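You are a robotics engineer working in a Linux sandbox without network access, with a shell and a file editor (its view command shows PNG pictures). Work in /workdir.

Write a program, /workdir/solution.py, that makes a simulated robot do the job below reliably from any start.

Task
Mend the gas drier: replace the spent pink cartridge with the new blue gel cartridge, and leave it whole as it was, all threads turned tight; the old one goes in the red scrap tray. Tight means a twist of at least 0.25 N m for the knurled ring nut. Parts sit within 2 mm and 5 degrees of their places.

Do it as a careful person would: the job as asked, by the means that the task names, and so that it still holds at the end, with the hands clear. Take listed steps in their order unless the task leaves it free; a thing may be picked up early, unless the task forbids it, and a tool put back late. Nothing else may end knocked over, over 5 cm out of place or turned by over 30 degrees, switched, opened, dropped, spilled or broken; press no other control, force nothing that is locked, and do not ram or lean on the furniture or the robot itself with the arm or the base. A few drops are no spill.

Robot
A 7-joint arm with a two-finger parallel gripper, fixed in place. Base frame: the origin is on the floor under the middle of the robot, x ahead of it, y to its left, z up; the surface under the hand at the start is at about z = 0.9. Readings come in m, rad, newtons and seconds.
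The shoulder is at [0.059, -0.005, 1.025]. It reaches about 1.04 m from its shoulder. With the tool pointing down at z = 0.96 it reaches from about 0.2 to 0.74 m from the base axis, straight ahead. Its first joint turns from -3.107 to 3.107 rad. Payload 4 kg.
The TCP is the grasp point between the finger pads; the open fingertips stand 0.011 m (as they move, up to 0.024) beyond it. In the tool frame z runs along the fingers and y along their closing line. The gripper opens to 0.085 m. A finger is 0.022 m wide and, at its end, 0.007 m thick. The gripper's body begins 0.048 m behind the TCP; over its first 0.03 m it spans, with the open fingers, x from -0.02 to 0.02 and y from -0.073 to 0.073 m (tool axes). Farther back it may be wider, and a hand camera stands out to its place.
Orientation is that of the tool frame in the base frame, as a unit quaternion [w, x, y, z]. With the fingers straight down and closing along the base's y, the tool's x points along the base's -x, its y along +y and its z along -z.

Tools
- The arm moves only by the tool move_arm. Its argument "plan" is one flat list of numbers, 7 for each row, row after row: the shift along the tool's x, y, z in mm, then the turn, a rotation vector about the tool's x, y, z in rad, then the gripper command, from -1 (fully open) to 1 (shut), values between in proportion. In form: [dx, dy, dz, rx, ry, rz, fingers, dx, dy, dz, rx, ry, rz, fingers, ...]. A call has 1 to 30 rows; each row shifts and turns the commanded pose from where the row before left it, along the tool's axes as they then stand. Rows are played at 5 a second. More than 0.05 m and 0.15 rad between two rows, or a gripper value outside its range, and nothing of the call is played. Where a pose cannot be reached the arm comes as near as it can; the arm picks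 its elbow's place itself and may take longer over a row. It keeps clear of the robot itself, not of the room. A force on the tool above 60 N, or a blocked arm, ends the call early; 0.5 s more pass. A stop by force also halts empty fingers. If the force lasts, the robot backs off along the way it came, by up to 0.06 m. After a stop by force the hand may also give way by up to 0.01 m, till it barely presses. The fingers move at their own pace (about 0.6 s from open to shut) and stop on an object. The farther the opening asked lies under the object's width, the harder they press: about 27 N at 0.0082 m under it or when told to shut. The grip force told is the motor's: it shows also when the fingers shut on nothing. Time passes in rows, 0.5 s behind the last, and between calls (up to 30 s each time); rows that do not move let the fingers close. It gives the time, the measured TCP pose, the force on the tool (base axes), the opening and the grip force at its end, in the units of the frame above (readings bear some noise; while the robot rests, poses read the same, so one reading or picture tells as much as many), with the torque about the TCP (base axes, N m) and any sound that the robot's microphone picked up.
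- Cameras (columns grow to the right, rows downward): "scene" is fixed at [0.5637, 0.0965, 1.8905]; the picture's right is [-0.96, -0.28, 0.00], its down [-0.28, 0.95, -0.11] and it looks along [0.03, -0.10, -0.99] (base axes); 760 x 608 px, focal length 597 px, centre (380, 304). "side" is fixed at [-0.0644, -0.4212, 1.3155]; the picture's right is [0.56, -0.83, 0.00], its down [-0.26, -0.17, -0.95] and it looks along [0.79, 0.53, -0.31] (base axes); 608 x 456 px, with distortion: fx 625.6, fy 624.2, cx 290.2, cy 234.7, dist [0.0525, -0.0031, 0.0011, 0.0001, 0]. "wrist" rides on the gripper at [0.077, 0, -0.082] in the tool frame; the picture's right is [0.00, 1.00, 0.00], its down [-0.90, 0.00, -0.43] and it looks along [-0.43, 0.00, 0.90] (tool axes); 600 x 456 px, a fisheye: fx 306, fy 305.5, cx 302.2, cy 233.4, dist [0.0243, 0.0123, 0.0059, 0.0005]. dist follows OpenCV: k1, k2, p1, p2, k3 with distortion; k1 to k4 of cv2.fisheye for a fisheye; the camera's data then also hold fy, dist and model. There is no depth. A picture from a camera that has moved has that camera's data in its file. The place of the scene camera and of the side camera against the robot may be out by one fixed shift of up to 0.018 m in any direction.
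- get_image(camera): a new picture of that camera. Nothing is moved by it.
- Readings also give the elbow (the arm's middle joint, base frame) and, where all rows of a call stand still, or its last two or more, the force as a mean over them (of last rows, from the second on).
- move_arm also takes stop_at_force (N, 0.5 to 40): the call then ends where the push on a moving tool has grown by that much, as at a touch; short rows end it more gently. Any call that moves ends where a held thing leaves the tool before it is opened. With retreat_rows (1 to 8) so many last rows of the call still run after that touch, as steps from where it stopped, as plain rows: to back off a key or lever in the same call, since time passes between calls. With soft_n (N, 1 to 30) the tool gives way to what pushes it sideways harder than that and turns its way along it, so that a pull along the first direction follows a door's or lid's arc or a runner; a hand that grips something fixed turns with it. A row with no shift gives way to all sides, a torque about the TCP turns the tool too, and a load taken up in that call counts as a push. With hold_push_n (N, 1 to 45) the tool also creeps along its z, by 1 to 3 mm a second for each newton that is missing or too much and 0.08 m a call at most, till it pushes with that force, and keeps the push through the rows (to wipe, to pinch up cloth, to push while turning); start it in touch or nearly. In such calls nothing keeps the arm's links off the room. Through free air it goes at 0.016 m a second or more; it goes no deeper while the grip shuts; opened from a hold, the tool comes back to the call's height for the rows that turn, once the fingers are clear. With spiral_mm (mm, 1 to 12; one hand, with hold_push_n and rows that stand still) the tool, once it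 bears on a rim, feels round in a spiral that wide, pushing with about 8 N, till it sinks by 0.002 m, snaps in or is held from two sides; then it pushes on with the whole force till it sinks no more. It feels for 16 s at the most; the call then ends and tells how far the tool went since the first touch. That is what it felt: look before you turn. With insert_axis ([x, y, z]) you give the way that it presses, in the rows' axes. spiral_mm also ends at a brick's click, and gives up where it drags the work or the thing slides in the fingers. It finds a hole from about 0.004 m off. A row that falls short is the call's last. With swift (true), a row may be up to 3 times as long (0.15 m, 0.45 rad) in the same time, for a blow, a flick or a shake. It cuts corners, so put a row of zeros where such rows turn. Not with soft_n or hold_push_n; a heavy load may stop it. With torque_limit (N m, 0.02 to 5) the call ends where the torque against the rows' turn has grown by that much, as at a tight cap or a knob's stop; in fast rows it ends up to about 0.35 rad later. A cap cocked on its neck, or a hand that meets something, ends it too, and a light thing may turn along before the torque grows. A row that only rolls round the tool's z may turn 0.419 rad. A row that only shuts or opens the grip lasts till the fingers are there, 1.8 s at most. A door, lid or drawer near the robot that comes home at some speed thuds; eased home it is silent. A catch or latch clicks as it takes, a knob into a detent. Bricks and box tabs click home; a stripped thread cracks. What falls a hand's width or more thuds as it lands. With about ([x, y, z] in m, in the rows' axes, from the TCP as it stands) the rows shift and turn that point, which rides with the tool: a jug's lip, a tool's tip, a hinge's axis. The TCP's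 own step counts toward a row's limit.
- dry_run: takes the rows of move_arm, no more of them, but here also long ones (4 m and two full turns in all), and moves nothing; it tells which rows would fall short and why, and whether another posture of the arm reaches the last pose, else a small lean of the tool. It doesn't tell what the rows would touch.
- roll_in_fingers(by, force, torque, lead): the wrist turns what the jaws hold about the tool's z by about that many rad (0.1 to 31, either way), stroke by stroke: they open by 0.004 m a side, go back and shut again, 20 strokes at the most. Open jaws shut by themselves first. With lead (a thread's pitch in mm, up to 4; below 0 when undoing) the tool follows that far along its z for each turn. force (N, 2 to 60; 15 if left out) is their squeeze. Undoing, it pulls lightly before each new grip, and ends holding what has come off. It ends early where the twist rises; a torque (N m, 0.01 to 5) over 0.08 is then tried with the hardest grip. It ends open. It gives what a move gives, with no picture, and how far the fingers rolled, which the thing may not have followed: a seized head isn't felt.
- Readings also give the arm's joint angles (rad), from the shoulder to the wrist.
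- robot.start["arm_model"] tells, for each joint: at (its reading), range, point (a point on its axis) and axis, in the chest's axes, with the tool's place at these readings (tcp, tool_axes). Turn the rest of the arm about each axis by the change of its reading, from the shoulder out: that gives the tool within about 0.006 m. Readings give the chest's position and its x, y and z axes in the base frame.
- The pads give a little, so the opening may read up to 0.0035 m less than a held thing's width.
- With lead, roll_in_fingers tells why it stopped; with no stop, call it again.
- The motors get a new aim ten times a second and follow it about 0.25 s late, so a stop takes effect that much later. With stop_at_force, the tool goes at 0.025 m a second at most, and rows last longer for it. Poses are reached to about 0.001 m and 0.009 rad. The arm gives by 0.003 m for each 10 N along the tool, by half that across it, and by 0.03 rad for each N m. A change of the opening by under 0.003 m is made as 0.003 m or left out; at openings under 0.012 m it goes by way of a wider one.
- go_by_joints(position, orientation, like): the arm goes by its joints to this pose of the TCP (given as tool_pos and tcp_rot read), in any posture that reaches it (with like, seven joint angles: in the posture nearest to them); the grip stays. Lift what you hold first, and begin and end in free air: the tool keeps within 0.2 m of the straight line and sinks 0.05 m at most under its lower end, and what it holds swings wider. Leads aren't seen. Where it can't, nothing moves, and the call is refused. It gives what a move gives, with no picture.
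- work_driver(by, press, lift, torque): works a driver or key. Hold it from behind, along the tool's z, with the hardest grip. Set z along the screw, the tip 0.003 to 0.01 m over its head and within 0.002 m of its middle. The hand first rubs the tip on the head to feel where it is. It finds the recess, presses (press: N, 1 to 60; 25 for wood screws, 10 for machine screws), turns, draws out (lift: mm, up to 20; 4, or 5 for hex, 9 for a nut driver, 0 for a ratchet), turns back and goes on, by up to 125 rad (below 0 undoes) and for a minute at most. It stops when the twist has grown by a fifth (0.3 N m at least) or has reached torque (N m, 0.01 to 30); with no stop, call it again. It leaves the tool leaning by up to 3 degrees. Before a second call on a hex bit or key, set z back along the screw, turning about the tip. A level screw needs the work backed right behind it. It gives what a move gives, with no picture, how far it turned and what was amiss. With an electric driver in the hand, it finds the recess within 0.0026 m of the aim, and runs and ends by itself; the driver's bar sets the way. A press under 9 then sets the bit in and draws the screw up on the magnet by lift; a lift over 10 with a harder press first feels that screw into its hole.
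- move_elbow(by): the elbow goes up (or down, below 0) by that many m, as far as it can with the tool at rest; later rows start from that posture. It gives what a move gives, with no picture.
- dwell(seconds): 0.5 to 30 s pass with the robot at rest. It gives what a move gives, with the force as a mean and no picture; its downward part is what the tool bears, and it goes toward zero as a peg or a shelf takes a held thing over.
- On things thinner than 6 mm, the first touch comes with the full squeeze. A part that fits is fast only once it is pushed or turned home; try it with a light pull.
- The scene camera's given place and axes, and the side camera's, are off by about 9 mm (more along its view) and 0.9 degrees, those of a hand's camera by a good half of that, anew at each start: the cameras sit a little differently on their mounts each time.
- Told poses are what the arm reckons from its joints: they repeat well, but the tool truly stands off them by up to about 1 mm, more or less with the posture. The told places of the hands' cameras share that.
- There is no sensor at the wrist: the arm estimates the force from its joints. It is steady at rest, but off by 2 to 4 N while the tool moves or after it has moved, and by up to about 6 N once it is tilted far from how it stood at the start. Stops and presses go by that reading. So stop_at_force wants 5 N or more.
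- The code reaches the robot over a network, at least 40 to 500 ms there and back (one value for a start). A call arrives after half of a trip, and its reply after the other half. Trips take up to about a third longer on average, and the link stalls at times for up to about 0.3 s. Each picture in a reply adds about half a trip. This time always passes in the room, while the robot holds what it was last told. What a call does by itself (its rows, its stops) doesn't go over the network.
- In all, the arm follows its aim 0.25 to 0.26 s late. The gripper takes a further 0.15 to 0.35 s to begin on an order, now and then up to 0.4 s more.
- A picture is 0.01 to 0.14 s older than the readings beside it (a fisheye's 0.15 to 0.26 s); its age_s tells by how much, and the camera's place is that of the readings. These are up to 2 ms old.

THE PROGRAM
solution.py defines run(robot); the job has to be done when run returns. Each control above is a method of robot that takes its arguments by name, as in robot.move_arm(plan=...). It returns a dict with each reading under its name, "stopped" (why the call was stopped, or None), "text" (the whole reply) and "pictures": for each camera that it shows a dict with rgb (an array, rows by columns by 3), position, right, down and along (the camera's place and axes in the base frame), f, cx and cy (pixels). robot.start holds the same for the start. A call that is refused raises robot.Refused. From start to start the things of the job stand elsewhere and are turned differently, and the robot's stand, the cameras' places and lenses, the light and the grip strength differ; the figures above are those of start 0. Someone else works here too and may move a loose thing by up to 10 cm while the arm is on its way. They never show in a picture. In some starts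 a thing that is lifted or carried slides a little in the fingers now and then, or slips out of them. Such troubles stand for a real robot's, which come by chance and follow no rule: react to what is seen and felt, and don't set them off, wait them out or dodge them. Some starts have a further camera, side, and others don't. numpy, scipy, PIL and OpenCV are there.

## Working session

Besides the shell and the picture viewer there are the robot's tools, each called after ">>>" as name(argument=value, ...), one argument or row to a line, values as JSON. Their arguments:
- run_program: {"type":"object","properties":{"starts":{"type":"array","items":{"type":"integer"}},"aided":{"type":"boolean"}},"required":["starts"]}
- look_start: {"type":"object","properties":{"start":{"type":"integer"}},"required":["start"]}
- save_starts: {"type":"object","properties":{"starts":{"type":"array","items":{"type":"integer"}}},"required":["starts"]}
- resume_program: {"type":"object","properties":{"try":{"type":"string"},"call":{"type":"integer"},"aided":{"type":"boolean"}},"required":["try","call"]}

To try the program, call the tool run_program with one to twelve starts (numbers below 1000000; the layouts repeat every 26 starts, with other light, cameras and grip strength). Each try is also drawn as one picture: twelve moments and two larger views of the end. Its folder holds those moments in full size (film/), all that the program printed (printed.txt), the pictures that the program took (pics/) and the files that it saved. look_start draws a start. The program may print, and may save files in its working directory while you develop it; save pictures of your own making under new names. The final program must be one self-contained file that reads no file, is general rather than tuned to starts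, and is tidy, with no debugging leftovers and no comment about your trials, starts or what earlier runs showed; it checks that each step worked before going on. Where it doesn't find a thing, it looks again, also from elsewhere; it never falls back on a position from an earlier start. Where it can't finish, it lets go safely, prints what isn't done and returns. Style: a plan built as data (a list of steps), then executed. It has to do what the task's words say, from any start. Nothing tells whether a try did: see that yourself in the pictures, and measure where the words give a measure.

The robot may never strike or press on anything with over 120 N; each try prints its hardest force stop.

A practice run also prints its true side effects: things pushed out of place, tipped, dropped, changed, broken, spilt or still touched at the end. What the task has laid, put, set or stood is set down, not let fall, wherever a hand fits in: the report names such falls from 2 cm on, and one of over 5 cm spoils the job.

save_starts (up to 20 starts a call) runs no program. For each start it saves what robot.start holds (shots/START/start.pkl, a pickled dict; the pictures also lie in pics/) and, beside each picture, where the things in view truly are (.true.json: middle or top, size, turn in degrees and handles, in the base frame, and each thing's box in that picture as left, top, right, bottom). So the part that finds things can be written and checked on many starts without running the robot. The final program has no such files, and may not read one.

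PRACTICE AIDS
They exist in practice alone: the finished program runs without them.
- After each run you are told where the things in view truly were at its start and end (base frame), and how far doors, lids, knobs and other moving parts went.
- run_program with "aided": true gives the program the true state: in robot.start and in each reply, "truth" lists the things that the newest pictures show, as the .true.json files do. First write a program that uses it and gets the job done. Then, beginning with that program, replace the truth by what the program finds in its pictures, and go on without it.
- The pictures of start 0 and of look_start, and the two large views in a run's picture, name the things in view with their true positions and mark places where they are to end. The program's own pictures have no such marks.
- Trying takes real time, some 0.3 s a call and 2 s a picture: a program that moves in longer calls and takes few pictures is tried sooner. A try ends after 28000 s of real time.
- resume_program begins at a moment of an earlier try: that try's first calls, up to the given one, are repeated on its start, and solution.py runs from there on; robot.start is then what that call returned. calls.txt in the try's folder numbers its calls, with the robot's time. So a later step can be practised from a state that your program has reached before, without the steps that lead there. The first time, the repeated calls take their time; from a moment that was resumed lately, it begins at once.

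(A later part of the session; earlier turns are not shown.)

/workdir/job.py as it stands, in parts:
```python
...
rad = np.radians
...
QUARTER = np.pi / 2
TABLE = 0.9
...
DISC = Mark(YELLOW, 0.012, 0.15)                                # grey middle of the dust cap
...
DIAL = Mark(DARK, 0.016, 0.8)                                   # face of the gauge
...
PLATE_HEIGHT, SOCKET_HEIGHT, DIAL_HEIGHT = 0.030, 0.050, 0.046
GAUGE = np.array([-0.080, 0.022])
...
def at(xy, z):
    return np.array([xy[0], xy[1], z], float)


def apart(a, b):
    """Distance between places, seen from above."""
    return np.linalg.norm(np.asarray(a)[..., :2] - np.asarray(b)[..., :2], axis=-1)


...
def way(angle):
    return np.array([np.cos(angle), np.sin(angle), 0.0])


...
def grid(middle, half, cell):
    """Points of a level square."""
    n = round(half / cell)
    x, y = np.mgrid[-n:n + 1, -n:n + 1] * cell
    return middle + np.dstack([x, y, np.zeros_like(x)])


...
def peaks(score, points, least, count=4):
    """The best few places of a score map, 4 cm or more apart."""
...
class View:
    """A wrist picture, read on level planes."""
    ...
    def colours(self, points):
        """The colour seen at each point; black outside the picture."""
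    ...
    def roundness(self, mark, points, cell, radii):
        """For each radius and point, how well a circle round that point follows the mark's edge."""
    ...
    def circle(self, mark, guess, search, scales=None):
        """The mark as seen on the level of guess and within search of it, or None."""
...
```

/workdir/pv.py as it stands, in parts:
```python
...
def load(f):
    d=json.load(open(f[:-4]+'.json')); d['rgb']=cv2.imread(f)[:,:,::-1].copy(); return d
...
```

View /workdir/runs/035_start202/film.png

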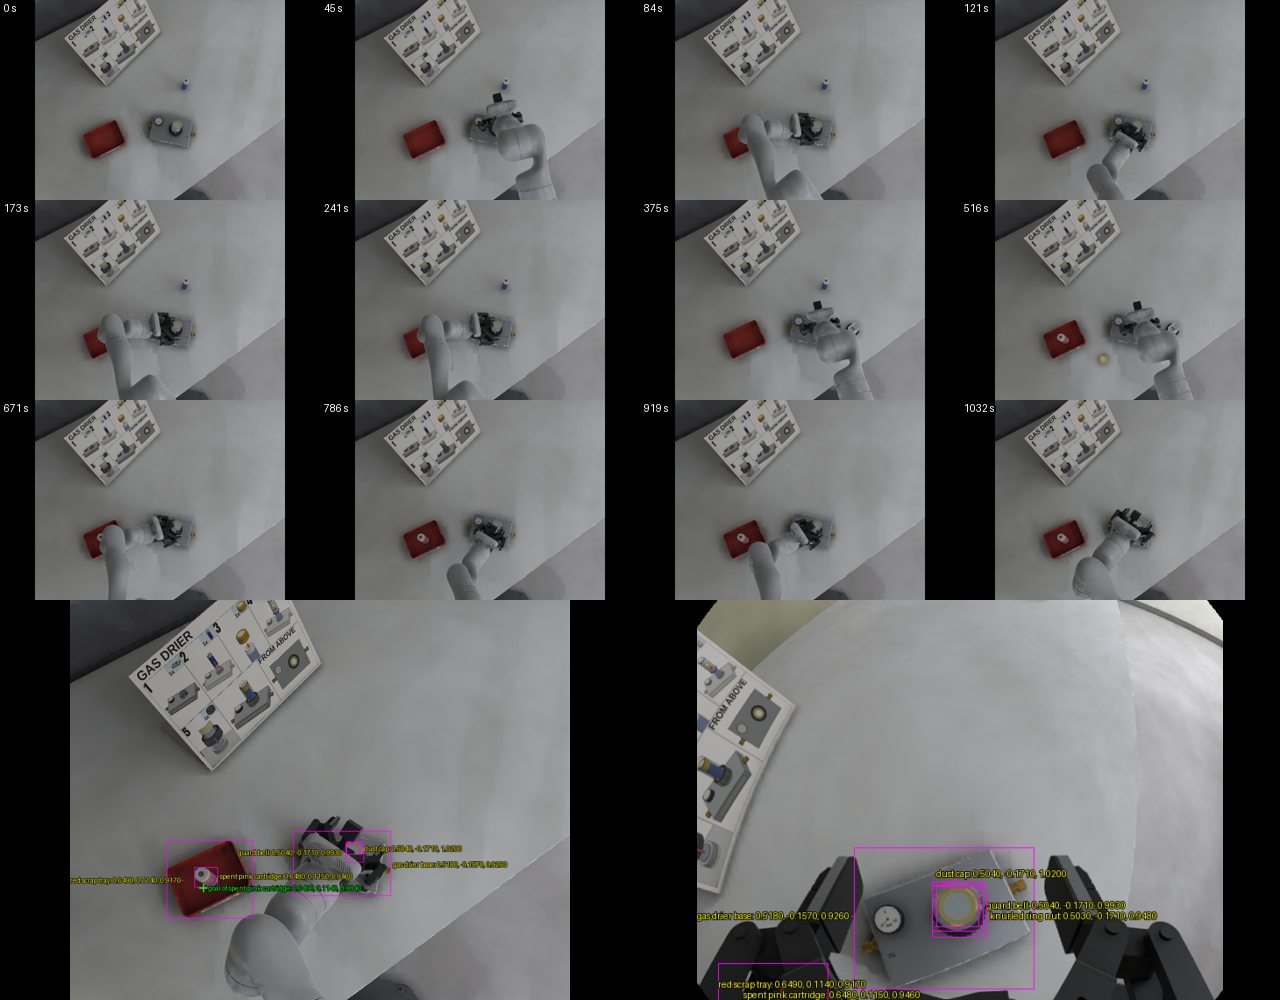

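>>> run_program(
  starts=[206,207,208,209,210,211,212,213,214,215],
)

```text
start 206: the program ran to its end; ended at 67 s after 30 calls; force stops 0; side effects: none; picture: runs/036_start206/film.png
truly, at the start (base frame, m): gas drier base middle [0.681, -0.113, 0.926], turned -88.0 degrees; blue gel cartridge middle [0.546, -0.36, 0.942], turned 26.0 degrees; dust cap middle [0.682, -0.133, 1.02], turned -88.0 degrees; guard bell middle [0.682, -0.133, 0.993], turned -88.0 degrees; knurled ring nut middle [0.682, -0.133, 0.948], turned -88.0 degrees; spent pink cartridge middle [0.682, -0.133, 0.978], turned -88.0 degrees; scrap top [0.565, 0.115, 0.904], turned -119.0 degrees; red scrap tray middle [0.565, 0.115, 0.917], turned -119.0 degrees
truly, at the end (base frame, m): gas drier base middle [0.681, -0.113, 0.926], turned -88.0 degrees; blue gel cartridge middle [0.546, -0.36, 0.942], turned 26.0 degrees; dust cap middle [0.682, -0.133, 1.02], turned -88.0 degrees; guard bell middle [0.682, -0.133, 0.993], turned -88.0 degrees; knurled ring nut middle [0.682, -0.133, 0.948], turned -88.0 degrees; spent pink cartridge middle [0.682, -0.133, 0.978], turned -88.0 degrees; scrap top [0.565, 0.115, 0.904], turned -119.0 degrees
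Stopped: the drier was not found. Not done: look over the table; undo the ring nut; take off the bell and the nut; take off the dust cap; put the spent cartridge in the scrap tray; put the new cartridge in the drier; put the dust cap back; put the bell and the nut back; turn the ring nut tight; take the hand away

start 207: the program ran to its end; ended at 1094 s after 557 calls; force stops 0; side effects: none; picture: runs/036_start207/film.png
truly, at the start (base frame, m): gas drier base middle [0.558, -0.099, 0.926], turned -16.0 degrees; blue gel cartridge middle [0.631, -0.309, 0.942], turned 53.0 degrees; dust cap middle [0.577, -0.104, 1.02], turned -16.0 degrees; guard bell middle [0.577, -0.104, 0.993], turned -16.0 degrees; knurled ring nut middle [0.577, -0.104, 0.948], turned -16.0 degrees; spent pink cartridge middle [0.577, -0.104, 0.978], turned -16.0 degrees; scrap top [0.685, 0.206, 0.904], turned -98.0 degrees
truly, at the end (base frame, m): gas drier base middle [0.558, -0.098, 0.926], turned -16.0 degrees; blue gel cartridge middle [0.577, -0.104, 0.978], turned 70.0 degrees; dust cap middle [0.577, -0.105, 1.02], turned -18.0 degrees; guard bell middle [0.577, -0.104, 0.993], turned -152.0 degrees; knurled ring nut middle [0.577, -0.104, 0.948], turned -34.0 degrees; spent pink cartridge middle [0.684, 0.206, 0.946], turned 13.0 degrees; scrap top [0.685, 0.206, 0.904], turned -98.0 degrees; leaflet middle [0.929, -0.099, 1.033], turned -80.0 degrees; red scrap tray middle [0.685, 0.206, 0.917], turned -98.0 degrees
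Done: look over the table
Done: undo the ring nut
Done: take off the bell and the nut
Done: take off the dust cap
Done: put the spent cartridge in the scrap tray
Done: put the new cartridge in the drier
Done: put the dust cap back
Done: put the bell and the nut back
ring nut: 3.11 turns on, twist 0.58 N m
Done: turn the ring nut tight
Done: take the hand away

start 208: the program ran to its end; ended at 981 s after 546 calls; force stops 0; side effects: none; picture: runs/036_start208/film.png
truly, at the start (base frame, m): gas drier base middle [0.588, 0.004, 0.926], turned -90.0 degrees; blue gel cartridge middle [0.553, -0.29, 0.942], turned -1.0 degrees; dust cap middle [0.588, -0.016, 1.02], turned -90.0 degrees; guard bell middle [0.588, -0.016, 0.993], turned -90.0 degrees; knurled ring nut middle [0.588, -0.016, 0.948], turned -90.0 degrees; spent pink cartridge middle [0.588, -0.016, 0.978], turned -90.0 degrees; scrap top [0.658, 0.242, 0.904], turned -108.0 degrees; red scrap tray middle [0.658, 0.242, 0.917], turned -108.0 degrees
truly, at the end (base frame, m): gas drier base middle [0.588, 0.004, 0.926], turned -90.0 degrees; blue gel cartridge middle [0.588, -0.016, 0.978], turned 34.0 degrees; dust cap middle [0.588, -0.017, 1.02], turned -81.0 degrees; guard bell middle [0.588, -0.016, 0.993], turned -80.0 degrees; knurled ring nut middle [0.588, -0.016, 0.948], turned 41.0 degrees; spent pink cartridge middle [0.658, 0.243, 0.946], turned -61.0 degrees; scrap top [0.658, 0.242, 0.904], turned -108.0 degrees; red scrap tray middle [0.658, 0.242, 0.917], turned -108.0 degrees; leaflet middle [0.916, -0.036, 1.033], turned -99.0 degrees
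Done: look over the table
Done: undo the ring nut
Done: take off the bell and the nut
Done: take off the dust cap
Done: put the spent cartridge in the scrap tray
Done: put the new cartridge in the drier
Done: put the dust cap back
Done: put the bell and the nut back
ring nut: 3.12 turns on, twist 0.79 N m
Done: turn the ring nut tight
Done: take the hand away

start 209: the program ran to its end; ended at 958 s after 530 calls; force stops 0; side effects: none; picture: runs/036_start209/film.png
truly, at the start (base frame, m): gas drier base middle [0.483, -0.426, 0.926], turned -162.0 degrees; blue gel cartridge middle [0.318, -0.636, 0.942], turned 105.0 degrees; dust cap middle [0.464, -0.433, 1.02], turned -162.0 degrees; guard bell middle [0.464, -0.433, 0.993], turned -162.0 degrees; knurled ring nut middle [0.464, -0.433, 0.948], turned -162.0 degrees; spent pink cartridge middle [0.464, -0.433, 0.978], turned -162.0 degrees; scrap top [0.703, -0.195, 0.904], turned -132.0 degrees
truly, at the end (base frame, m): gas drier base middle [0.483, -0.425, 0.926], turned -162.0 degrees; blue gel cartridge middle [0.464, -0.431, 0.978], turned 126.0 degrees; dust cap middle [0.464, -0.432, 1.02], turned -164.0 degrees; guard bell middle [0.464, -0.432, 0.993], turned 169.0 degrees; knurled ring nut middle [0.464, -0.431, 0.948], turned -90.0 degrees; spent pink cartridge middle [0.703, -0.196, 0.946], turned -132.0 degrees; scrap top [0.703, -0.195, 0.904], turned -132.0 degrees; leaflet middle [0.685, -0.593, 1.033], turned -136.0 degrees; red scrap tray middle [0.703, -0.195, 0.917], turned -132.0 degrees
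Done: look over the table
Done: undo the ring nut
Done: take off the bell and the nut
Done: take off the dust cap
Done: put the spent cartridge in the scrap tray
Done: put the new cartridge in the drier
Done: put the dust cap back
Done: put the bell and the nut back
ring nut: 3.02 turns on, twist 0.53 N m
Done: turn the ring nut tight
Done: take the hand away

start 210: the program ran to its end; ended at 1086 s after 505 calls; force stops 0; side effects: none; picture: runs/036_start210/film.png
truly, at the start (base frame, m): gas drier base middle [0.527, -0.083, 0.926], turned -107.0 degrees; blue gel cartridge middle [0.681, -0.169, 0.942], turned -141.0 degrees; dust cap middle [0.521, -0.102, 1.02], turned -107.0 degrees; guard bell middle [0.521, -0.102, 0.993], turned -107.0 degrees; knurled ring nut middle [0.521, -0.102, 0.948], turned -107.0 degrees; spent pink cartridge middle [0.521, -0.102, 0.978], turned -107.0 degrees; scrap top [0.692, 0.147, 0.904], turned -85.0 degrees
truly, at the end (base frame, m): gas drier base middle [0.527, -0.083, 0.926], turned -107.0 degrees; blue gel cartridge middle [0.521, -0.101, 0.978], turned -138.0 degrees; dust cap middle [0.521, -0.102, 1.02], turned -110.0 degrees; guard bell middle [0.521, -0.102, 0.993], turned -87.0 degrees; knurled ring nut middle [0.521, -0.102, 0.948], turned 12.0 degrees; spent pink cartridge middle [0.69, 0.146, 0.946], turned -84.0 degrees; scrap top [0.692, 0.147, 0.904], turned -85.0 degrees; red scrap tray middle [0.692, 0.147, 0.917], turned -85.0 degrees
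Done: look over the table
Done: undo the ring nut
Done: take off the bell and the nut
Done: take off the dust cap
Done: put the spent cartridge in the scrap tray
Done: put the new cartridge in the drier
Done: put the dust cap back
Done: put the bell and the nut back
ring nut: 3.08 turns on, twist 0.78 N m
Done: turn the ring nut tight
Done: take the hand away

start 211: the program ran to its end; ended at 1020 s after 548 calls; force stops 0; side effects: none; picture: runs/036_start211/film.png
truly, at the start (base frame, m): gas drier base middle [0.627, -0.247, 0.926], turned -104.0 degrees; blue gel cartridge middle [0.507, -0.39, 0.942], turned -104.0 degrees; dust cap middle [0.622, -0.266, 1.02], turned -104.0 degrees; guard bell middle [0.622, -0.266, 0.993], turned -104.0 degrees; knurled ring nut middle [0.622, -0.266, 0.948], turned -104.0 degrees; spent pink cartridge middle [0.622, -0.266, 0.978], turned -104.0 degrees; scrap top [0.749, 0.033, 0.904], turned -96.0 degrees
truly, at the end (base frame, m): gas drier base middle [0.628, -0.244, 0.926], turned -103.0 degrees; blue gel cartridge middle [0.623, -0.263, 0.978], turned -88.0 degrees; dust cap middle [0.624, -0.264, 1.02], turned -103.0 degrees; guard bell middle [0.623, -0.264, 0.993], turned -143.0 degrees; knurled ring nut middle [0.623, -0.263, 0.948], turned -37.0 degrees; spent pink cartridge middle [0.75, 0.034, 0.946], turned -76.0 degrees; scrap top [0.749, 0.033, 0.904], turned -96.0 degrees; leaflet middle [0.978, -0.231, 1.033], turned -95.0 degrees; red scrap tray middle [0.749, 0.033, 0.917], turned -96.0 degrees
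Done: look over the table
Done: undo the ring nut
Done: take off the bell and the nut
Done: take off the dust cap
Done: put the spent cartridge in the scrap tray
Done: put the new cartridge in the drier
Done: put the dust cap back
Done: put the bell and the nut back
ring nut: 3.02 turns on, twist 0.58 N m
Done: turn the ring nut tight
Done: take the hand away

start 212: the program ran to its end; ended at 1069 s after 544 calls; force stops 0; side effects: none; picture: runs/036_start212/film.png
truly, at the start (base frame, m): gas drier base middle [0.612, 0.0, 0.926], turned -25.0 degrees; blue gel cartridge middle [0.686, -0.282, 0.942], turned -51.0 degrees; dust cap middle [0.63, -0.008, 1.02], turned -25.0 degrees; guard bell middle [0.63, -0.008, 0.993], turned -25.0 degrees; knurled ring nut middle [0.63, -0.008, 0.948], turned -25.0 degrees; spent pink cartridge middle [0.63, -0.008, 0.978], turned -25.0 degrees; scrap top [0.784, 0.267, 0.904], turned -110.0 degrees
truly, at the end (base frame, m): gas drier base middle [0.612, 0.003, 0.926], turned -25.0 degrees; blue gel cartridge middle [0.63, -0.005, 0.978], turned -33.0 degrees; dust cap middle [0.63, -0.005, 1.02], turned -24.0 degrees; guard bell middle [0.63, -0.005, 0.993], turned 89.0 degrees; knurled ring nut middle [0.63, -0.006, 0.948], turned -175.0 degrees; spent pink cartridge middle [0.784, 0.267, 0.946], turned 16.0 degrees; scrap top [0.784, 0.267, 0.904], turned -110.0 degrees; red scrap tray middle [0.784, 0.267, 0.917], turned -110.0 degrees; leaflet middle [1.002, -0.094, 1.033], turned -106.0 degrees
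Done: look over the table
Done: undo the ring nut
Done: take off the bell and the nut
Done: take off the dust cap
Done: put the spent cartridge in the scrap tray
Done: put the new cartridge in the drier
Done: put the dust cap back
Done: put the bell and the nut back
ring nut: 3.03 turns on, twist 1.00 N m
Done: turn the ring nut tight
Done: take the hand away

start 213: the program ran to its end; ended at 905 s after 529 calls; force stops 0; side effects: none; picture: runs/036_start213/film.png
truly, at the start (base frame, m): gas drier base middle [0.461, 0.063, 0.926], turned -61.0 degrees; blue gel cartridge middle [0.642, -0.111, 0.942], turned 39.0 degrees; dust cap middle [0.471, 0.046, 1.02], turned -61.0 degrees; guard bell middle [0.471, 0.046, 0.993], turned -61.0 degrees; knurled ring nut middle [0.471, 0.046, 0.948], turned -61.0 degrees; spent pink cartridge middle [0.471, 0.046, 0.978], turned -61.0 degrees; scrap top [0.683, 0.239, 0.904], turned -84.0 degrees
truly, at the end (base frame, m): gas drier base middle [0.46, 0.064, 0.926], turned -61.0 degrees; blue gel cartridge middle [0.47, 0.046, 0.978], turned 21.0 degrees; dust cap middle [0.47, 0.046, 1.02], turned -97.0 degrees; guard bell middle [0.47, 0.047, 0.993], turned -59.0 degrees; knurled ring nut middle [0.47, 0.046, 0.948], turned 55.0 degrees; spent pink cartridge middle [0.683, 0.24, 0.946], turned -36.0 degrees; scrap top [0.683, 0.239, 0.904], turned -84.0 degrees; red scrap tray middle [0.683, 0.239, 0.917], turned -84.0 degrees; leaflet middle [0.866, 0.087, 1.033], turned -90.0 degrees
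Done: look over the table
Done: undo the ring nut
Done: take off the bell and the nut
Done: take off the dust cap
Done: put the spent cartridge in the scrap tray
Done: put the new cartridge in the drier
Done: put the dust cap back
Done: put the bell and the nut back
ring nut: 3.08 turns on, twist 0.70 N m
Done: turn the ring nut tight
Done: take the hand away

start 214: the program ran to its end; ended at 1010 s after 558 calls; force stops 0; side effects: none; picture: runs/036_start214/film.png
truly, at the start (base frame, m): gas drier base middle [0.561, -0.12, 0.926], turned -88.0 degrees; blue gel cartridge middle [0.641, -0.328, 0.942], turned -45.0 degrees; dust cap middle [0.562, -0.14, 1.02], turned -88.0 degrees; guard bell middle [0.562, -0.14, 0.993], turned -88.0 degrees; knurled ring nut middle [0.562, -0.14, 0.948], turned -88.0 degrees; spent pink cartridge middle [0.562, -0.14, 0.978], turned -88.0 degrees; scrap top [0.702, 0.116, 0.904], turned -70.0 degrees
truly, at the end (base frame, m): gas drier base middle [0.561, -0.12, 0.926], turned -88.0 degrees; blue gel cartridge middle [0.562, -0.14, 0.978], turned -30.0 degrees; dust cap middle [0.562, -0.14, 1.02], turned -75.0 degrees; guard bell middle [0.562, -0.141, 0.993], turned 138.0 degrees; knurled ring nut middle [0.562, -0.14, 0.948], turned -104.0 degrees; spent pink cartridge middle [0.703, 0.117, 0.946], turned -61.0 degrees; scrap top [0.702, 0.116, 0.904], turned -70.0 degrees; red scrap tray middle [0.702, 0.116, 0.917], turned -70.0 degrees; leaflet middle [0.964, -0.049, 1.033], turned -79.0 degrees
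Done: look over the table
Done: undo the ring nut
Done: take off the bell and the nut
Done: take off the dust cap
Done: put the spent cartridge in the scrap tray
Done: put the new cartridge in the drier
dust cap: it is no longer there
Done: put the dust cap back
Done: put the bell and the nut back
ring nut: 3.18 turns on, twist 0.75 N m
Done: turn the ring nut tight
Done: take the hand away

start 215: the program ran to its end; ended at 1015 s after 521 calls; force stops 0; side effects: none; picture: runs/036_start215/film.png
truly, at the start (base frame, m): gas drier base middle [0.619, 0.247, 0.926], turned -67.0 degrees; blue gel cartridge middle [0.694, 0.051, 0.942], turned 132.0 degrees; dust cap middle [0.627, 0.228, 1.02], turned -67.0 degrees; guard bell middle [0.627, 0.228, 0.993], turned -67.0 degrees; knurled ring nut middle [0.627, 0.228, 0.948], turned -67.0 degrees; spent pink cartridge middle [0.627, 0.228, 0.978], turned -67.0 degrees; scrap top [0.461, 0.535, 0.904], turned -50.0 degrees; red scrap tray middle [0.461, 0.535, 0.917], turned -50.0 degrees
truly, at the end (base frame, m): gas drier base middle [0.619, 0.247, 0.926], turned -68.0 degrees; blue gel cartridge middle [0.626, 0.228, 0.978], turned 149.0 degrees; dust cap middle [0.626, 0.228, 1.02], turned -68.0 degrees; guard bell middle [0.626, 0.228, 0.993], turned -62.0 degrees; knurled ring nut middle [0.626, 0.228, 0.948], turned 47.0 degrees; spent pink cartridge middle [0.461, 0.536, 0.946], turned -36.0 degrees; scrap top [0.461, 0.535, 0.904], turned -50.0 degrees; red scrap tray middle [0.461, 0.535, 0.917], turned -50.0 degrees; leaflet middle [0.912, 0.514, 1.033], turned -56.0 degrees
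Done: look over the table
Done: undo the ring nut
Done: take off the bell and the nut
Done: take off the dust cap
Done: put the spent cartridge in the scrap tray
Done: put the new cartridge in the drier
Done: put the dust cap back
Done: put the bell and the nut back
ring nut: 3.12 turns on, twist 0.72 N m
Done: turn the ring nut tight
Done: take the hand away
```

```bash
cd /workdir && ls runs/036_start206/pics/*wrist.png | tr '\n' ' ' && cat > t22.py <<'EOF'
import pv,glob,sys,cv2,numpy as np
from job import *
np.set_printoptions(precision=3,suppress=True,linewidth=200)
F=sorted(glob.glob('runs/036_start206/pics/*_wrist.png')); ims=[]
axis=np.array([.682,-.133,TABLE+.129]); turn=rad(-88); dial=at(axis+GAUGE@[way(turn),way(turn+QUARTER)],TABLE+DIAL_HEIGHT)
for f in F:
    v=View(pv.load(f),np.zeros(6))
    p=grid(dial,.05,.001); s=v.roundness(DIAL,p,.001,[DIAL.radius])[0]; s=np.where(apart(p,dial)<.02,s,-1)
    q=grid(axis,.05,.001); t=v.roundness(DISC,q,.001,[DISC.radius])[0]; t=np.where(apart(q,axis)<.02,t,-1); g=q[np.unravel_index(t.argmax(),t.shape)]
    P=grid(at(v.eye,TABLE+DIAL_HEIGHT),.4,.001); pk=[int(apart(x,dial)*1e3) for x in peaks(v.roundness(DIAL,P,.001,[DIAL.radius])[0],P,.25)]
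    print(f[-13:],v.eye,'dial',round(float(s.max()),2),'disc',round(float(t.max()),2),v.circle(DISC,g,.004),pk)
for f in F[1:3]: ims.append(cv2.imread(f))
cv2.imwrite('v/m.png',np.hstack(ims))
EOF
python3 t22.py
```

```text
runs/036_start206/pics/000_wrist.png runs/036_start206/pics/005_wrist.png runs/036_start206/pics/008_wrist.png runs/036_start206/pics/012_wrist.png runs/036_start206/pics/016_wrist.png runs/036_start206/pics/020_wrist.png runs/036_start206/pics/024_wrist.png runs/036_start206/pics/028_wrist.png runs/036_start206/pics/032_wrist.png runs/036_start206/pics/036_wrist.png 000_wrist.png [ 0.298 -0.034  1.296] dial 0.38 disc 0.42 None [21, 693]
005_wrist.png [ 0.541 -0.052  1.361] dial 0.53 disc 0.59 None [11, 632, 649, 606]
008_wrist.png [ 0.516 -0.276  1.361] dial 0.47 disc 0.57 None [12, 407, 313, 580]
012_wrist.png [0.565 0.171 1.361] dial 0.5 disc 0.48 None [12, 323, 231, 414]
016_wrist.png [ 0.46  -0.043  1.361] dial 0.5 disc 0.57 None [11, 696, 716, 672]
020_wrist.png [ 0.67  -0.067  1.361] dial 0.49 disc 0.64 None [11, 528, 416, 539]
024_wrist.png [ 0.327 -0.402  1.361] dial 0.36 disc 0.45 None [13, 557]
028_wrist.png [0.409 0.335 1.361] dial 0.45 disc 0.0 None [18, 559, 240, 425]
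032_wrist.png [ 0.091 -0.482  1.361] dial 0.25 disc 0.0 None [978, 897, 653, 970]
036_wrist.png [0.196 0.464 1.361] dial 0.18 disc 0.0 None [457, 851, 431, 892]
```

View /workdir/v/m.png

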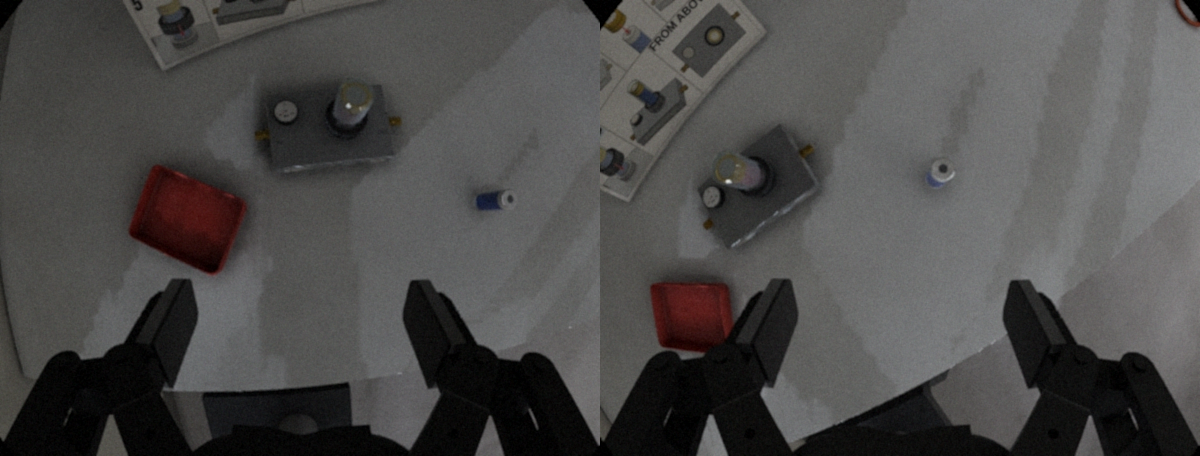

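```bash
cd /workdir && cat > t23.py <<'EOF'
import pv,glob,sys,cv2,numpy as np
def stats(f):
    im=cv2.imread(f).astype(np.float32); l=np.log(im+6); c=l[60:260,100:500]
    y=c@np.array([-1,.5,.5],np.float32); hp=y-cv2.GaussianBlur(y,(0,0),3); g=c.mean(-1); hg=g-cv2.GaussianBlur(g,(0,0),3)
    return np.median(im[60:260,100:500]),1.48*np.median(abs(hp)),1.48*np.median(abs(hg))
if __name__=='__main__':
    seen={}
    for d in sorted(glob.glob('runs/*_start*')):
        F=sorted(glob.glob(d+'/pics/*_wrist.png'))
        if len(F)>2: seen.setdefault(int(d.split('start')[1]),stats(F[1]))
    print(' '.join(f"{k}:{v[0]:.0f}/{v[1]*1e3:.0f}/{v[2]*1e3:.0f}" for k,v in sorted(seen.items(),key=lambda kv:-kv[1][2])))
EOF
python3 t23.py; cat >> t22.py <<'EOF'
import job
ls=job.least_squares
def spy(f,x0,**k):
    r=ls(f,x0,**k); print('     n',len(r.fun),'inl',(abs(r.fun)<.0005).sum(),'r',round(r.x[2]*1e3,2),'mad',round(np.median(abs(r.fun))*1e3,2)); return r
job.least_squares=spy; ims=[]
for f in F[1:6]:
    v=View(pv.load(f),np.zeros(6)); q=grid(axis,.05,.001); t=v.roundness(DISC,q,.001,[DISC.radius])[0]; t=np.where(apart(q,axis)<.02,t,-1); g=q[np.unravel_index(t.argmax(),t.shape)]
    print(f[-13:]); v.circle(DISC,g,.004); ims.append(np.clip(v.colours(grid(g,.03,.00025))[...,::-1]*2,0,255))
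cv2.imwrite('v/m.png',np.hstack(ims).astype(np.uint8))
EOF
python3 t22.py | tail -n +11
```

```text
206:73/21/37 208:111/14/25 202:112/14/24 10:133/12/23 23:139/12/21 0:103/12/21 105:110/11/20 11:144/10/18 203:141/11/18 113:84/11/17 213:117/10/17 17:153/9/17 8:142/10/17 114:133/9/17 200:147/10/17 21:105/10/16 1:172/8/16 6:137/8/15 15:129/8/14 104:128/8/14 12:143/8/14 209:155/8/14 5:123/7/13 215:106/7/12 211:138/6/11 4:165/7/11 204:181/6/11 100:157/6/10 18:133/6/10 13:119/6/10 214:141/5/10 102:123/6/10 9:133/6/10 106:122/6/9 3:127/5/9 103:149/5/9 14:120/5/9 24:136/5/9 22:127/5/9 205:138/6/8 19:118/5/8 101:121/5/8 212:158/5/8 7:157/4/7 16:137/5/7 25:113/5/7 207:136/4/7 2:147/4/6 201:123/5/6 20:111/4/6 210:184/4/5
005_wrist.png
     n 79 inl 49 r 11.98 mad 0.32
     n 78 inl 50 r 11.98 mad 0.34
     n 78 inl 51 r 12.0 mad 0.31
008_wrist.png
     n 76 inl 45 r 12.11 mad 0.32
     n 78 inl 47 r 12.1 mad 0.31
     n 78 inl 47 r 12.1 mad 0.32
012_wrist.png
016_wrist.png
     n 85 inl 49 r 11.71 mad 0.43
     n 84 inl 50 r 11.54 mad 0.42
     n 84 inl 47 r 11.51 mad 0.43
020_wrist.png
     n 90 inl 52 r 12.27 mad 0.39
     n 89 inl 49 r 12.29 mad 0.38
     n 90 inl 51 r 12.29 mad 0.42
```

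View /workdir/v/m.png

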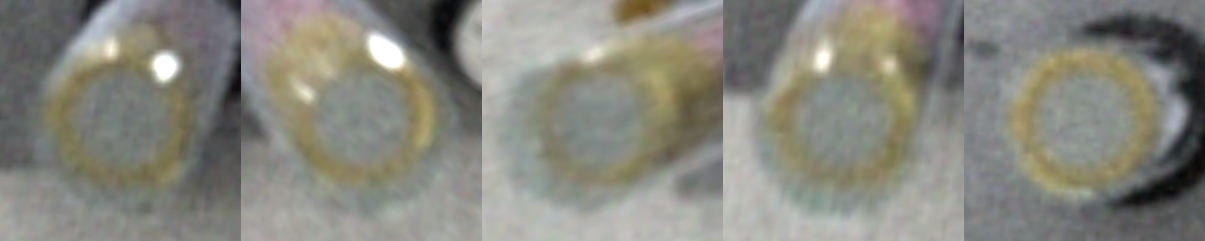

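>>> save_starts(
  starts=[300,301,302,303,304,305,306,307,308,309,310,311,312,313,314,315,316,317,318,319],
)

```text
shots/300: start.pkl, pics/000_scene.true.json, pics/000_wrist.true.json, pics/000_side.true.json
shots/301: start.pkl, pics/000_scene.true.json, pics/000_wrist.true.json, pics/000_side.true.json
shots/302: start.pkl, pics/000_scene.true.json, pics/000_wrist.true.json, pics/000_side.true.json
shots/303: start.pkl, pics/000_scene.true.json, pics/000_wrist.true.json, pics/000_side.true.json
shots/304: start.pkl, pics/000_scene.true.json, pics/000_wrist.true.json, pics/000_side.true.json
shots/305: start.pkl, pics/000_scene.true.json, pics/000_wrist.true.json, pics/000_side.true.json
shots/306: start.pkl, pics/000_scene.true.json, pics/000_wrist.true.json, pics/000_side.true.json
shots/307: start.pkl, pics/000_scene.true.json, pics/000_wrist.true.json, pics/000_side.true.json
shots/308: start.pkl, pics/000_scene.true.json, pics/000_wrist.true.json, pics/000_side.true.json
shots/309: start.pkl, pics/000_scene.true.json, pics/000_wrist.true.json, pics/000_side.true.json
shots/310: start.pkl, pics/000_scene.true.json, pics/000_wrist.true.json, pics/000_side.true.json
shots/311: start.pkl, pics/000_scene.true.json, pics/000_wrist.true.json, pics/000_side.true.json
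shots/312: start.pkl, pics/000_scene.true.json, pics/000_wrist.true.json, pics/000_side.true.json
shots/313: start.pkl, pics/000_scene.true.json, pics/000_wrist.true.json, pics/000_side.true.json
shots/314: start.pkl, pics/000_scene.true.json, pics/000_wrist.true.json, pics/000_side.true.json
shots/315: start.pkl, pics/000_scene.true.json, pics/000_wrist.true.json, pics/000_side.true.json
shots/316: start.pkl, pics/000_scene.true.json, pics/000_wrist.true.json, pics/000_side.true.json
shots/317: start.pkl, pics/000_scene.true.json, pics/000_wrist.true.json, pics/000_side.true.json
shots/318: start.pkl, pics/000_scene.true.json, pics/000_wrist.true.json, pics/000_side.true.json
shots/319: start.pkl, pics/000_scene.true.json, pics/000_wrist.true.json, pics/000_side.true.json
```

>>> save_starts(
  starts=[320,321,322,323,324,325,326,327,328,329,330,331,332,333,334,335,336,337,338,339],
)

```text
shots/320: start.pkl, pics/000_scene.true.json, pics/000_wrist.true.json, pics/000_side.true.json
shots/321: start.pkl, pics/000_scene.true.json, pics/000_wrist.true.json, pics/000_side.true.json
shots/322: start.pkl, pics/000_scene.true.json, pics/000_wrist.true.json, pics/000_side.true.json
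shots/323: start.pkl, pics/000_scene.true.json, pics/000_wrist.true.json, pics/000_side.true.json
shots/324: start.pkl, pics/000_scene.true.json, pics/000_wrist.true.json, pics/000_side.true.json
shots/325: start.pkl, pics/000_scene.true.json, pics/000_wrist.true.json, pics/000_side.true.json
shots/326: start.pkl, pics/000_scene.true.json, pics/000_wrist.true.json, pics/000_side.true.json
shots/327: start.pkl, pics/000_scene.true.json, pics/000_wrist.true.json, pics/000_side.true.json
shots/328: start.pkl, pics/000_scene.true.json, pics/000_wrist.true.json, pics/000_side.true.json
shots/329: start.pkl, pics/000_scene.true.json, pics/000_wrist.true.json, pics/000_side.true.json
shots/330: start.pkl, pics/000_scene.true.json, pics/000_wrist.true.json, pics/000_side.true.json
shots/331: start.pkl, pics/000_scene.true.json, pics/000_wrist.true.json, pics/000_side.true.json
shots/332: start.pkl, pics/000_scene.true.json, pics/000_wrist.true.json, pics/000_side.true.json
shots/333: start.pkl, pics/000_scene.true.json, pics/000_wrist.true.json, pics/000_side.true.json
shots/334: start.pkl, pics/000_scene.true.json, pics/000_wrist.true.json, pics/000_side.true.json
shots/335: start.pkl, pics/000_scene.true.json, pics/000_wrist.true.json, pics/000_side.true.json
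shots/336: start.pkl, pics/000_scene.true.json, pics/000_wrist.true.json, pics/000_side.true.json
shots/337: start.pkl, pics/000_scene.true.json, pics/000_wrist.true.json, pics/000_side.true.json
shots/338: start.pkl, pics/000_scene.true.json, pics/000_wrist.true.json, pics/000_side.true.json
shots/339: start.pkl, pics/000_scene.true.json, pics/000_wrist.true.json, pics/000_side.true.json
```

>>> save_starts(
  starts=[340,341,342,343,344,345,346,347,348,349,350,351,352,353,354,355,356,357,358,359],
)

```text
shots/340: start.pkl, pics/000_scene.true.json, pics/000_wrist.true.json, pics/000_side.true.json
shots/341: start.pkl, pics/000_scene.true.json, pics/000_wrist.true.json, pics/000_side.true.json
shots/342: start.pkl, pics/000_scene.true.json, pics/000_wrist.true.json, pics/000_side.true.json
shots/343: start.pkl, pics/000_scene.true.json, pics/000_wrist.true.json, pics/000_side.true.json
shots/344: start.pkl, pics/000_scene.true.json, pics/000_wrist.true.json, pics/000_side.true.json
shots/345: start.pkl, pics/000_scene.true.json, pics/000_wrist.true.json, pics/000_side.true.json
shots/346: start.pkl, pics/000_scene.true.json, pics/000_wrist.true.json, pics/000_side.true.json
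shots/347: start.pkl, pics/000_scene.true.json, pics/000_wrist.true.json, pics/000_side.true.json
shots/348: start.pkl, pics/000_scene.true.json, pics/000_wrist.true.json, pics/000_side.true.json
shots/349: start.pkl, pics/000_scene.true.json, pics/000_wrist.true.json, pics/000_side.true.json
shots/350: start.pkl, pics/000_scene.true.json, pics/000_wrist.true.json, pics/000_side.true.json
shots/351: start.pkl, pics/000_scene.true.json, pics/000_wrist.true.json, pics/000_side.true.json
shots/352: start.pkl, pics/000_scene.true.json, pics/000_wrist.true.json, pics/000_side.true.json
shots/353: start.pkl, pics/000_scene.true.json, pics/000_wrist.true.json, pics/000_side.true.json
shots/354: start.pkl, pics/000_scene.true.json, pics/000_wrist.true.json, pics/000_side.true.json
shots/355: start.pkl, pics/000_scene.true.json, pics/000_wrist.true.json, pics/000_side.true.json
shots/356: start.pkl, pics/000_scene.true.json, pics/000_wrist.true.json, pics/000_side.true.json
shots/357: start.pkl, pics/000_scene.true.json, pics/000_wrist.true.json, pics/000_side.true.json
shots/358: start.pkl, pics/000_scene.true.json, pics/000_wrist.true.json, pics/000_side.true.json
shots/359: start.pkl, pics/000_scene.true.json, pics/000_wrist.true.json, pics/000_side.true.json
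```

>>> save_starts(
  starts=[360,361,362,363,364,365,366,367,368,369,370,371,372,373,374,375,376,377,378,379],
)

```text
shots/360: start.pkl, pics/000_scene.true.json, pics/000_wrist.true.json, pics/000_side.true.json
shots/361: start.pkl, pics/000_scene.true.json, pics/000_wrist.true.json, pics/000_side.true.json
shots/362: start.pkl, pics/000_scene.true.json, pics/000_wrist.true.json, pics/000_side.true.json
shots/363: start.pkl, pics/000_scene.true.json, pics/000_wrist.true.json, pics/000_side.true.json
shots/364: start.pkl, pics/000_scene.true.json, pics/000_wrist.true.json, pics/000_side.true.json
shots/365: start.pkl, pics/000_scene.true.json, pics/000_wrist.true.json, pics/000_side.true.json
shots/366: start.pkl, pics/000_scene.true.json, pics/000_wrist.true.json, pics/000_side.true.json
shots/367: start.pkl, pics/000_scene.true.json, pics/000_wrist.true.json, pics/000_side.true.json
shots/368: start.pkl, pics/000_scene.true.json, pics/000_wrist.true.json, pics/000_side.true.json
shots/369: start.pkl, pics/000_scene.true.json, pics/000_wrist.true.json, pics/000_side.true.json
shots/370: start.pkl, pics/000_scene.true.json, pics/000_wrist.true.json, pics/000_side.true.json
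shots/371: start.pkl, pics/000_scene.true.json, pics/000_wrist.true.json, pics/000_side.true.json
shots/372: start.pkl, pics/000_scene.true.json, pics/000_wrist.true.json, pics/000_side.true.json
shots/373: start.pkl, pics/000_scene.true.json, pics/000_wrist.true.json, pics/000_side.true.json
shots/374: start.pkl, pics/000_scene.true.json, pics/000_wrist.true.json, pics/000_side.true.json
shots/375: start.pkl, pics/000_scene.true.json, pics/000_wrist.true.json, pics/000_side.true.json
shots/376: start.pkl, pics/000_scene.true.json, pics/000_wrist.true.json, pics/000_side.true.json
shots/377: start.pkl, pics/000_scene.true.json, pics/000_wrist.true.json, pics/000_side.true.json
shots/378: start.pkl, pics/000_scene.true.json, pics/000_wrist.true.json, pics/000_side.true.json
shots/379: start.pkl, pics/000_scene.true.json, pics/000_wrist.true.json, pics/000_side.true.json
```

>>> save_starts(
  starts=[380,381,382,383,384,385,386,387,388,389,390,391,392,393,394,395,396,397,398,399],
)

```text
shots/380: start.pkl, pics/000_scene.true.json, pics/000_wrist.true.json, pics/000_side.true.json
shots/381: start.pkl, pics/000_scene.true.json, pics/000_wrist.true.json, pics/000_side.true.json
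shots/382: start.pkl, pics/000_scene.true.json, pics/000_wrist.true.json, pics/000_side.true.json
shots/383: start.pkl, pics/000_scene.true.json, pics/000_wrist.true.json, pics/000_side.true.json
shots/384: start.pkl, pics/000_scene.true.json, pics/000_wrist.true.json, pics/000_side.true.json
shots/385: start.pkl, pics/000_scene.true.json, pics/000_wrist.true.json, pics/000_side.true.json
shots/386: start.pkl, pics/000_scene.true.json, pics/000_wrist.true.json, pics/000_side.true.json
shots/387: start.pkl, pics/000_scene.true.json, pics/000_wrist.true.json, pics/000_side.true.json
shots/388: start.pkl, pics/000_scene.true.json, pics/000_wrist.true.json, pics/000_side.true.json
shots/389: start.pkl, pics/000_scene.true.json, pics/000_wrist.true.json, pics/000_side.true.json
shots/390: start.pkl, pics/000_scene.true.json, pics/000_wrist.true.json, pics/000_side.true.json
shots/391: start.pkl, pics/000_scene.true.json, pics/000_wrist.true.json, pics/000_side.true.json
shots/392: start.pkl, pics/000_scene.true.json, pics/000_wrist.true.json, pics/000_side.true.json
shots/393: start.pkl, pics/000_scene.true.json, pics/000_wrist.true.json, pics/000_side.true.json
shots/394: start.pkl, pics/000_scene.true.json, pics/000_wrist.true.json, pics/000_side.true.json
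shots/395: start.pkl, pics/000_scene.true.json, pics/000_wrist.true.json, pics/000_side.true.json
shots/396: start.pkl, pics/000_scene.true.json, pics/000_wrist.true.json, pics/000_side.true.json
shots/397: start.pkl, pics/000_scene.true.json, pics/000_wrist.true.json, pics/000_side.true.json
shots/398: start.pkl, pics/000_scene.true.json, pics/000_wrist.true.json, pics/000_side.true.json
shots/399: start.pkl, pics/000_scene.true.json, pics/000_wrist.true.json, pics/000_side.true.json
```

```bash
cd /workdir && cat > t24.py <<'EOF'
from t23 import *
def more(f):
    im=cv2.imread(f).astype(np.float32); c=im[40:260,100:500].reshape(-1,3)
    m=np.median(c,0); return np.log(m[2]/m[1]),np.log(m[1]/m[0]),(c.max(-1)>=250).mean()
S={int(f.split('/')[1]):(*stats(f),*more(f)) for f in glob.glob('shots/*/pics/000_wrist.png')}
S[206]=(*stats('runs/036_start206/pics/000_wrist.png'),*more('runs/036_start206/pics/000_wrist.png'))
print(len(S))
for name,i,sg in [('noise',2,-1),('dark',0,1),('bright',0,-1),('warm',3,-1),('cool',3,1),('yellow',4,-1),('blue',4,1),('clipped',5,-1)]:
    print(name,' '.join(f"{k}:{v[i]:.3g}" for k,v in sorted(S.items(),key=lambda kv:sg*kv[1][i])[:8]))
ks=[k for k,v in sorted(S.items(),key=lambda kv:-kv[1][2])[:3]]+[k for k,v in sorted(S.items(),key=lambda kv:kv[1][0])[:3]]+[k for k,v in sorted(S.items(),key=lambda kv:-kv[1][0])[:2]]+[max(S,key=lambda k:S[k][3]),min(S,key=lambda k:S[k][3]),max(S,key=lambda k:S[k][4]),min(S,key=lambda k:S[k][4])]
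ims=[]
for k in ks:
    im=cv2.resize(cv2.imread(f'shots/{k}/pics/000_wrist.png' if k!=206 else 'runs/036_start206/pics/000_wrist.png'),None,fx=.5,fy=.5,interpolation=cv2.INTER_AREA); cv2.putText(im,str(k),(3,15),0,.5,(0,255,255)); ims.append(im)
cv2.imwrite('v/m.png',np.vstack([np.hstack(ims[i:i+4]) for i in (0,4,8)]))
EOF
python3 t24.py
```

```text
127
noise 348:0.0292 206:0.0256 327:0.0248 396:0.023 314:0.0195 365:0.0192 313:0.0191 393:0.0191
dark 348:73 20:76 306:77 302:78 309:88 374:96 397:99 206:100
bright 382:195 17:193 392:191 356:188 370:184 1:184 375:183 376:182
warm 20:0.101 321:0.0859 394:0.0807 317:0.0735 372:0.0732 16:0.0731 313:0.0705 395:0.0701
cool 312:-0.138 15:-0.0536 382:-0.0526 302:-0.052 368:-0.0448 314:-0.0402 300:-0.0389 310:-0.0361
yellow 313:0.158 395:0.138 16:0.109 384:0.104 304:0.102 331:0.101 385:0.1 306:0.094
blue 393:-0.0661 369:-0.0521 397:-0.0503 310:-0.0463 367:-0.0458 396:-0.0426 346:-0.0408 302:-0.0373
clipped 17:0.00109 386:0.000261 379:0.000193 343:5.68e-05 333:4.55e-05 338:2.27e-05 6:1.14e-05 3:0
```

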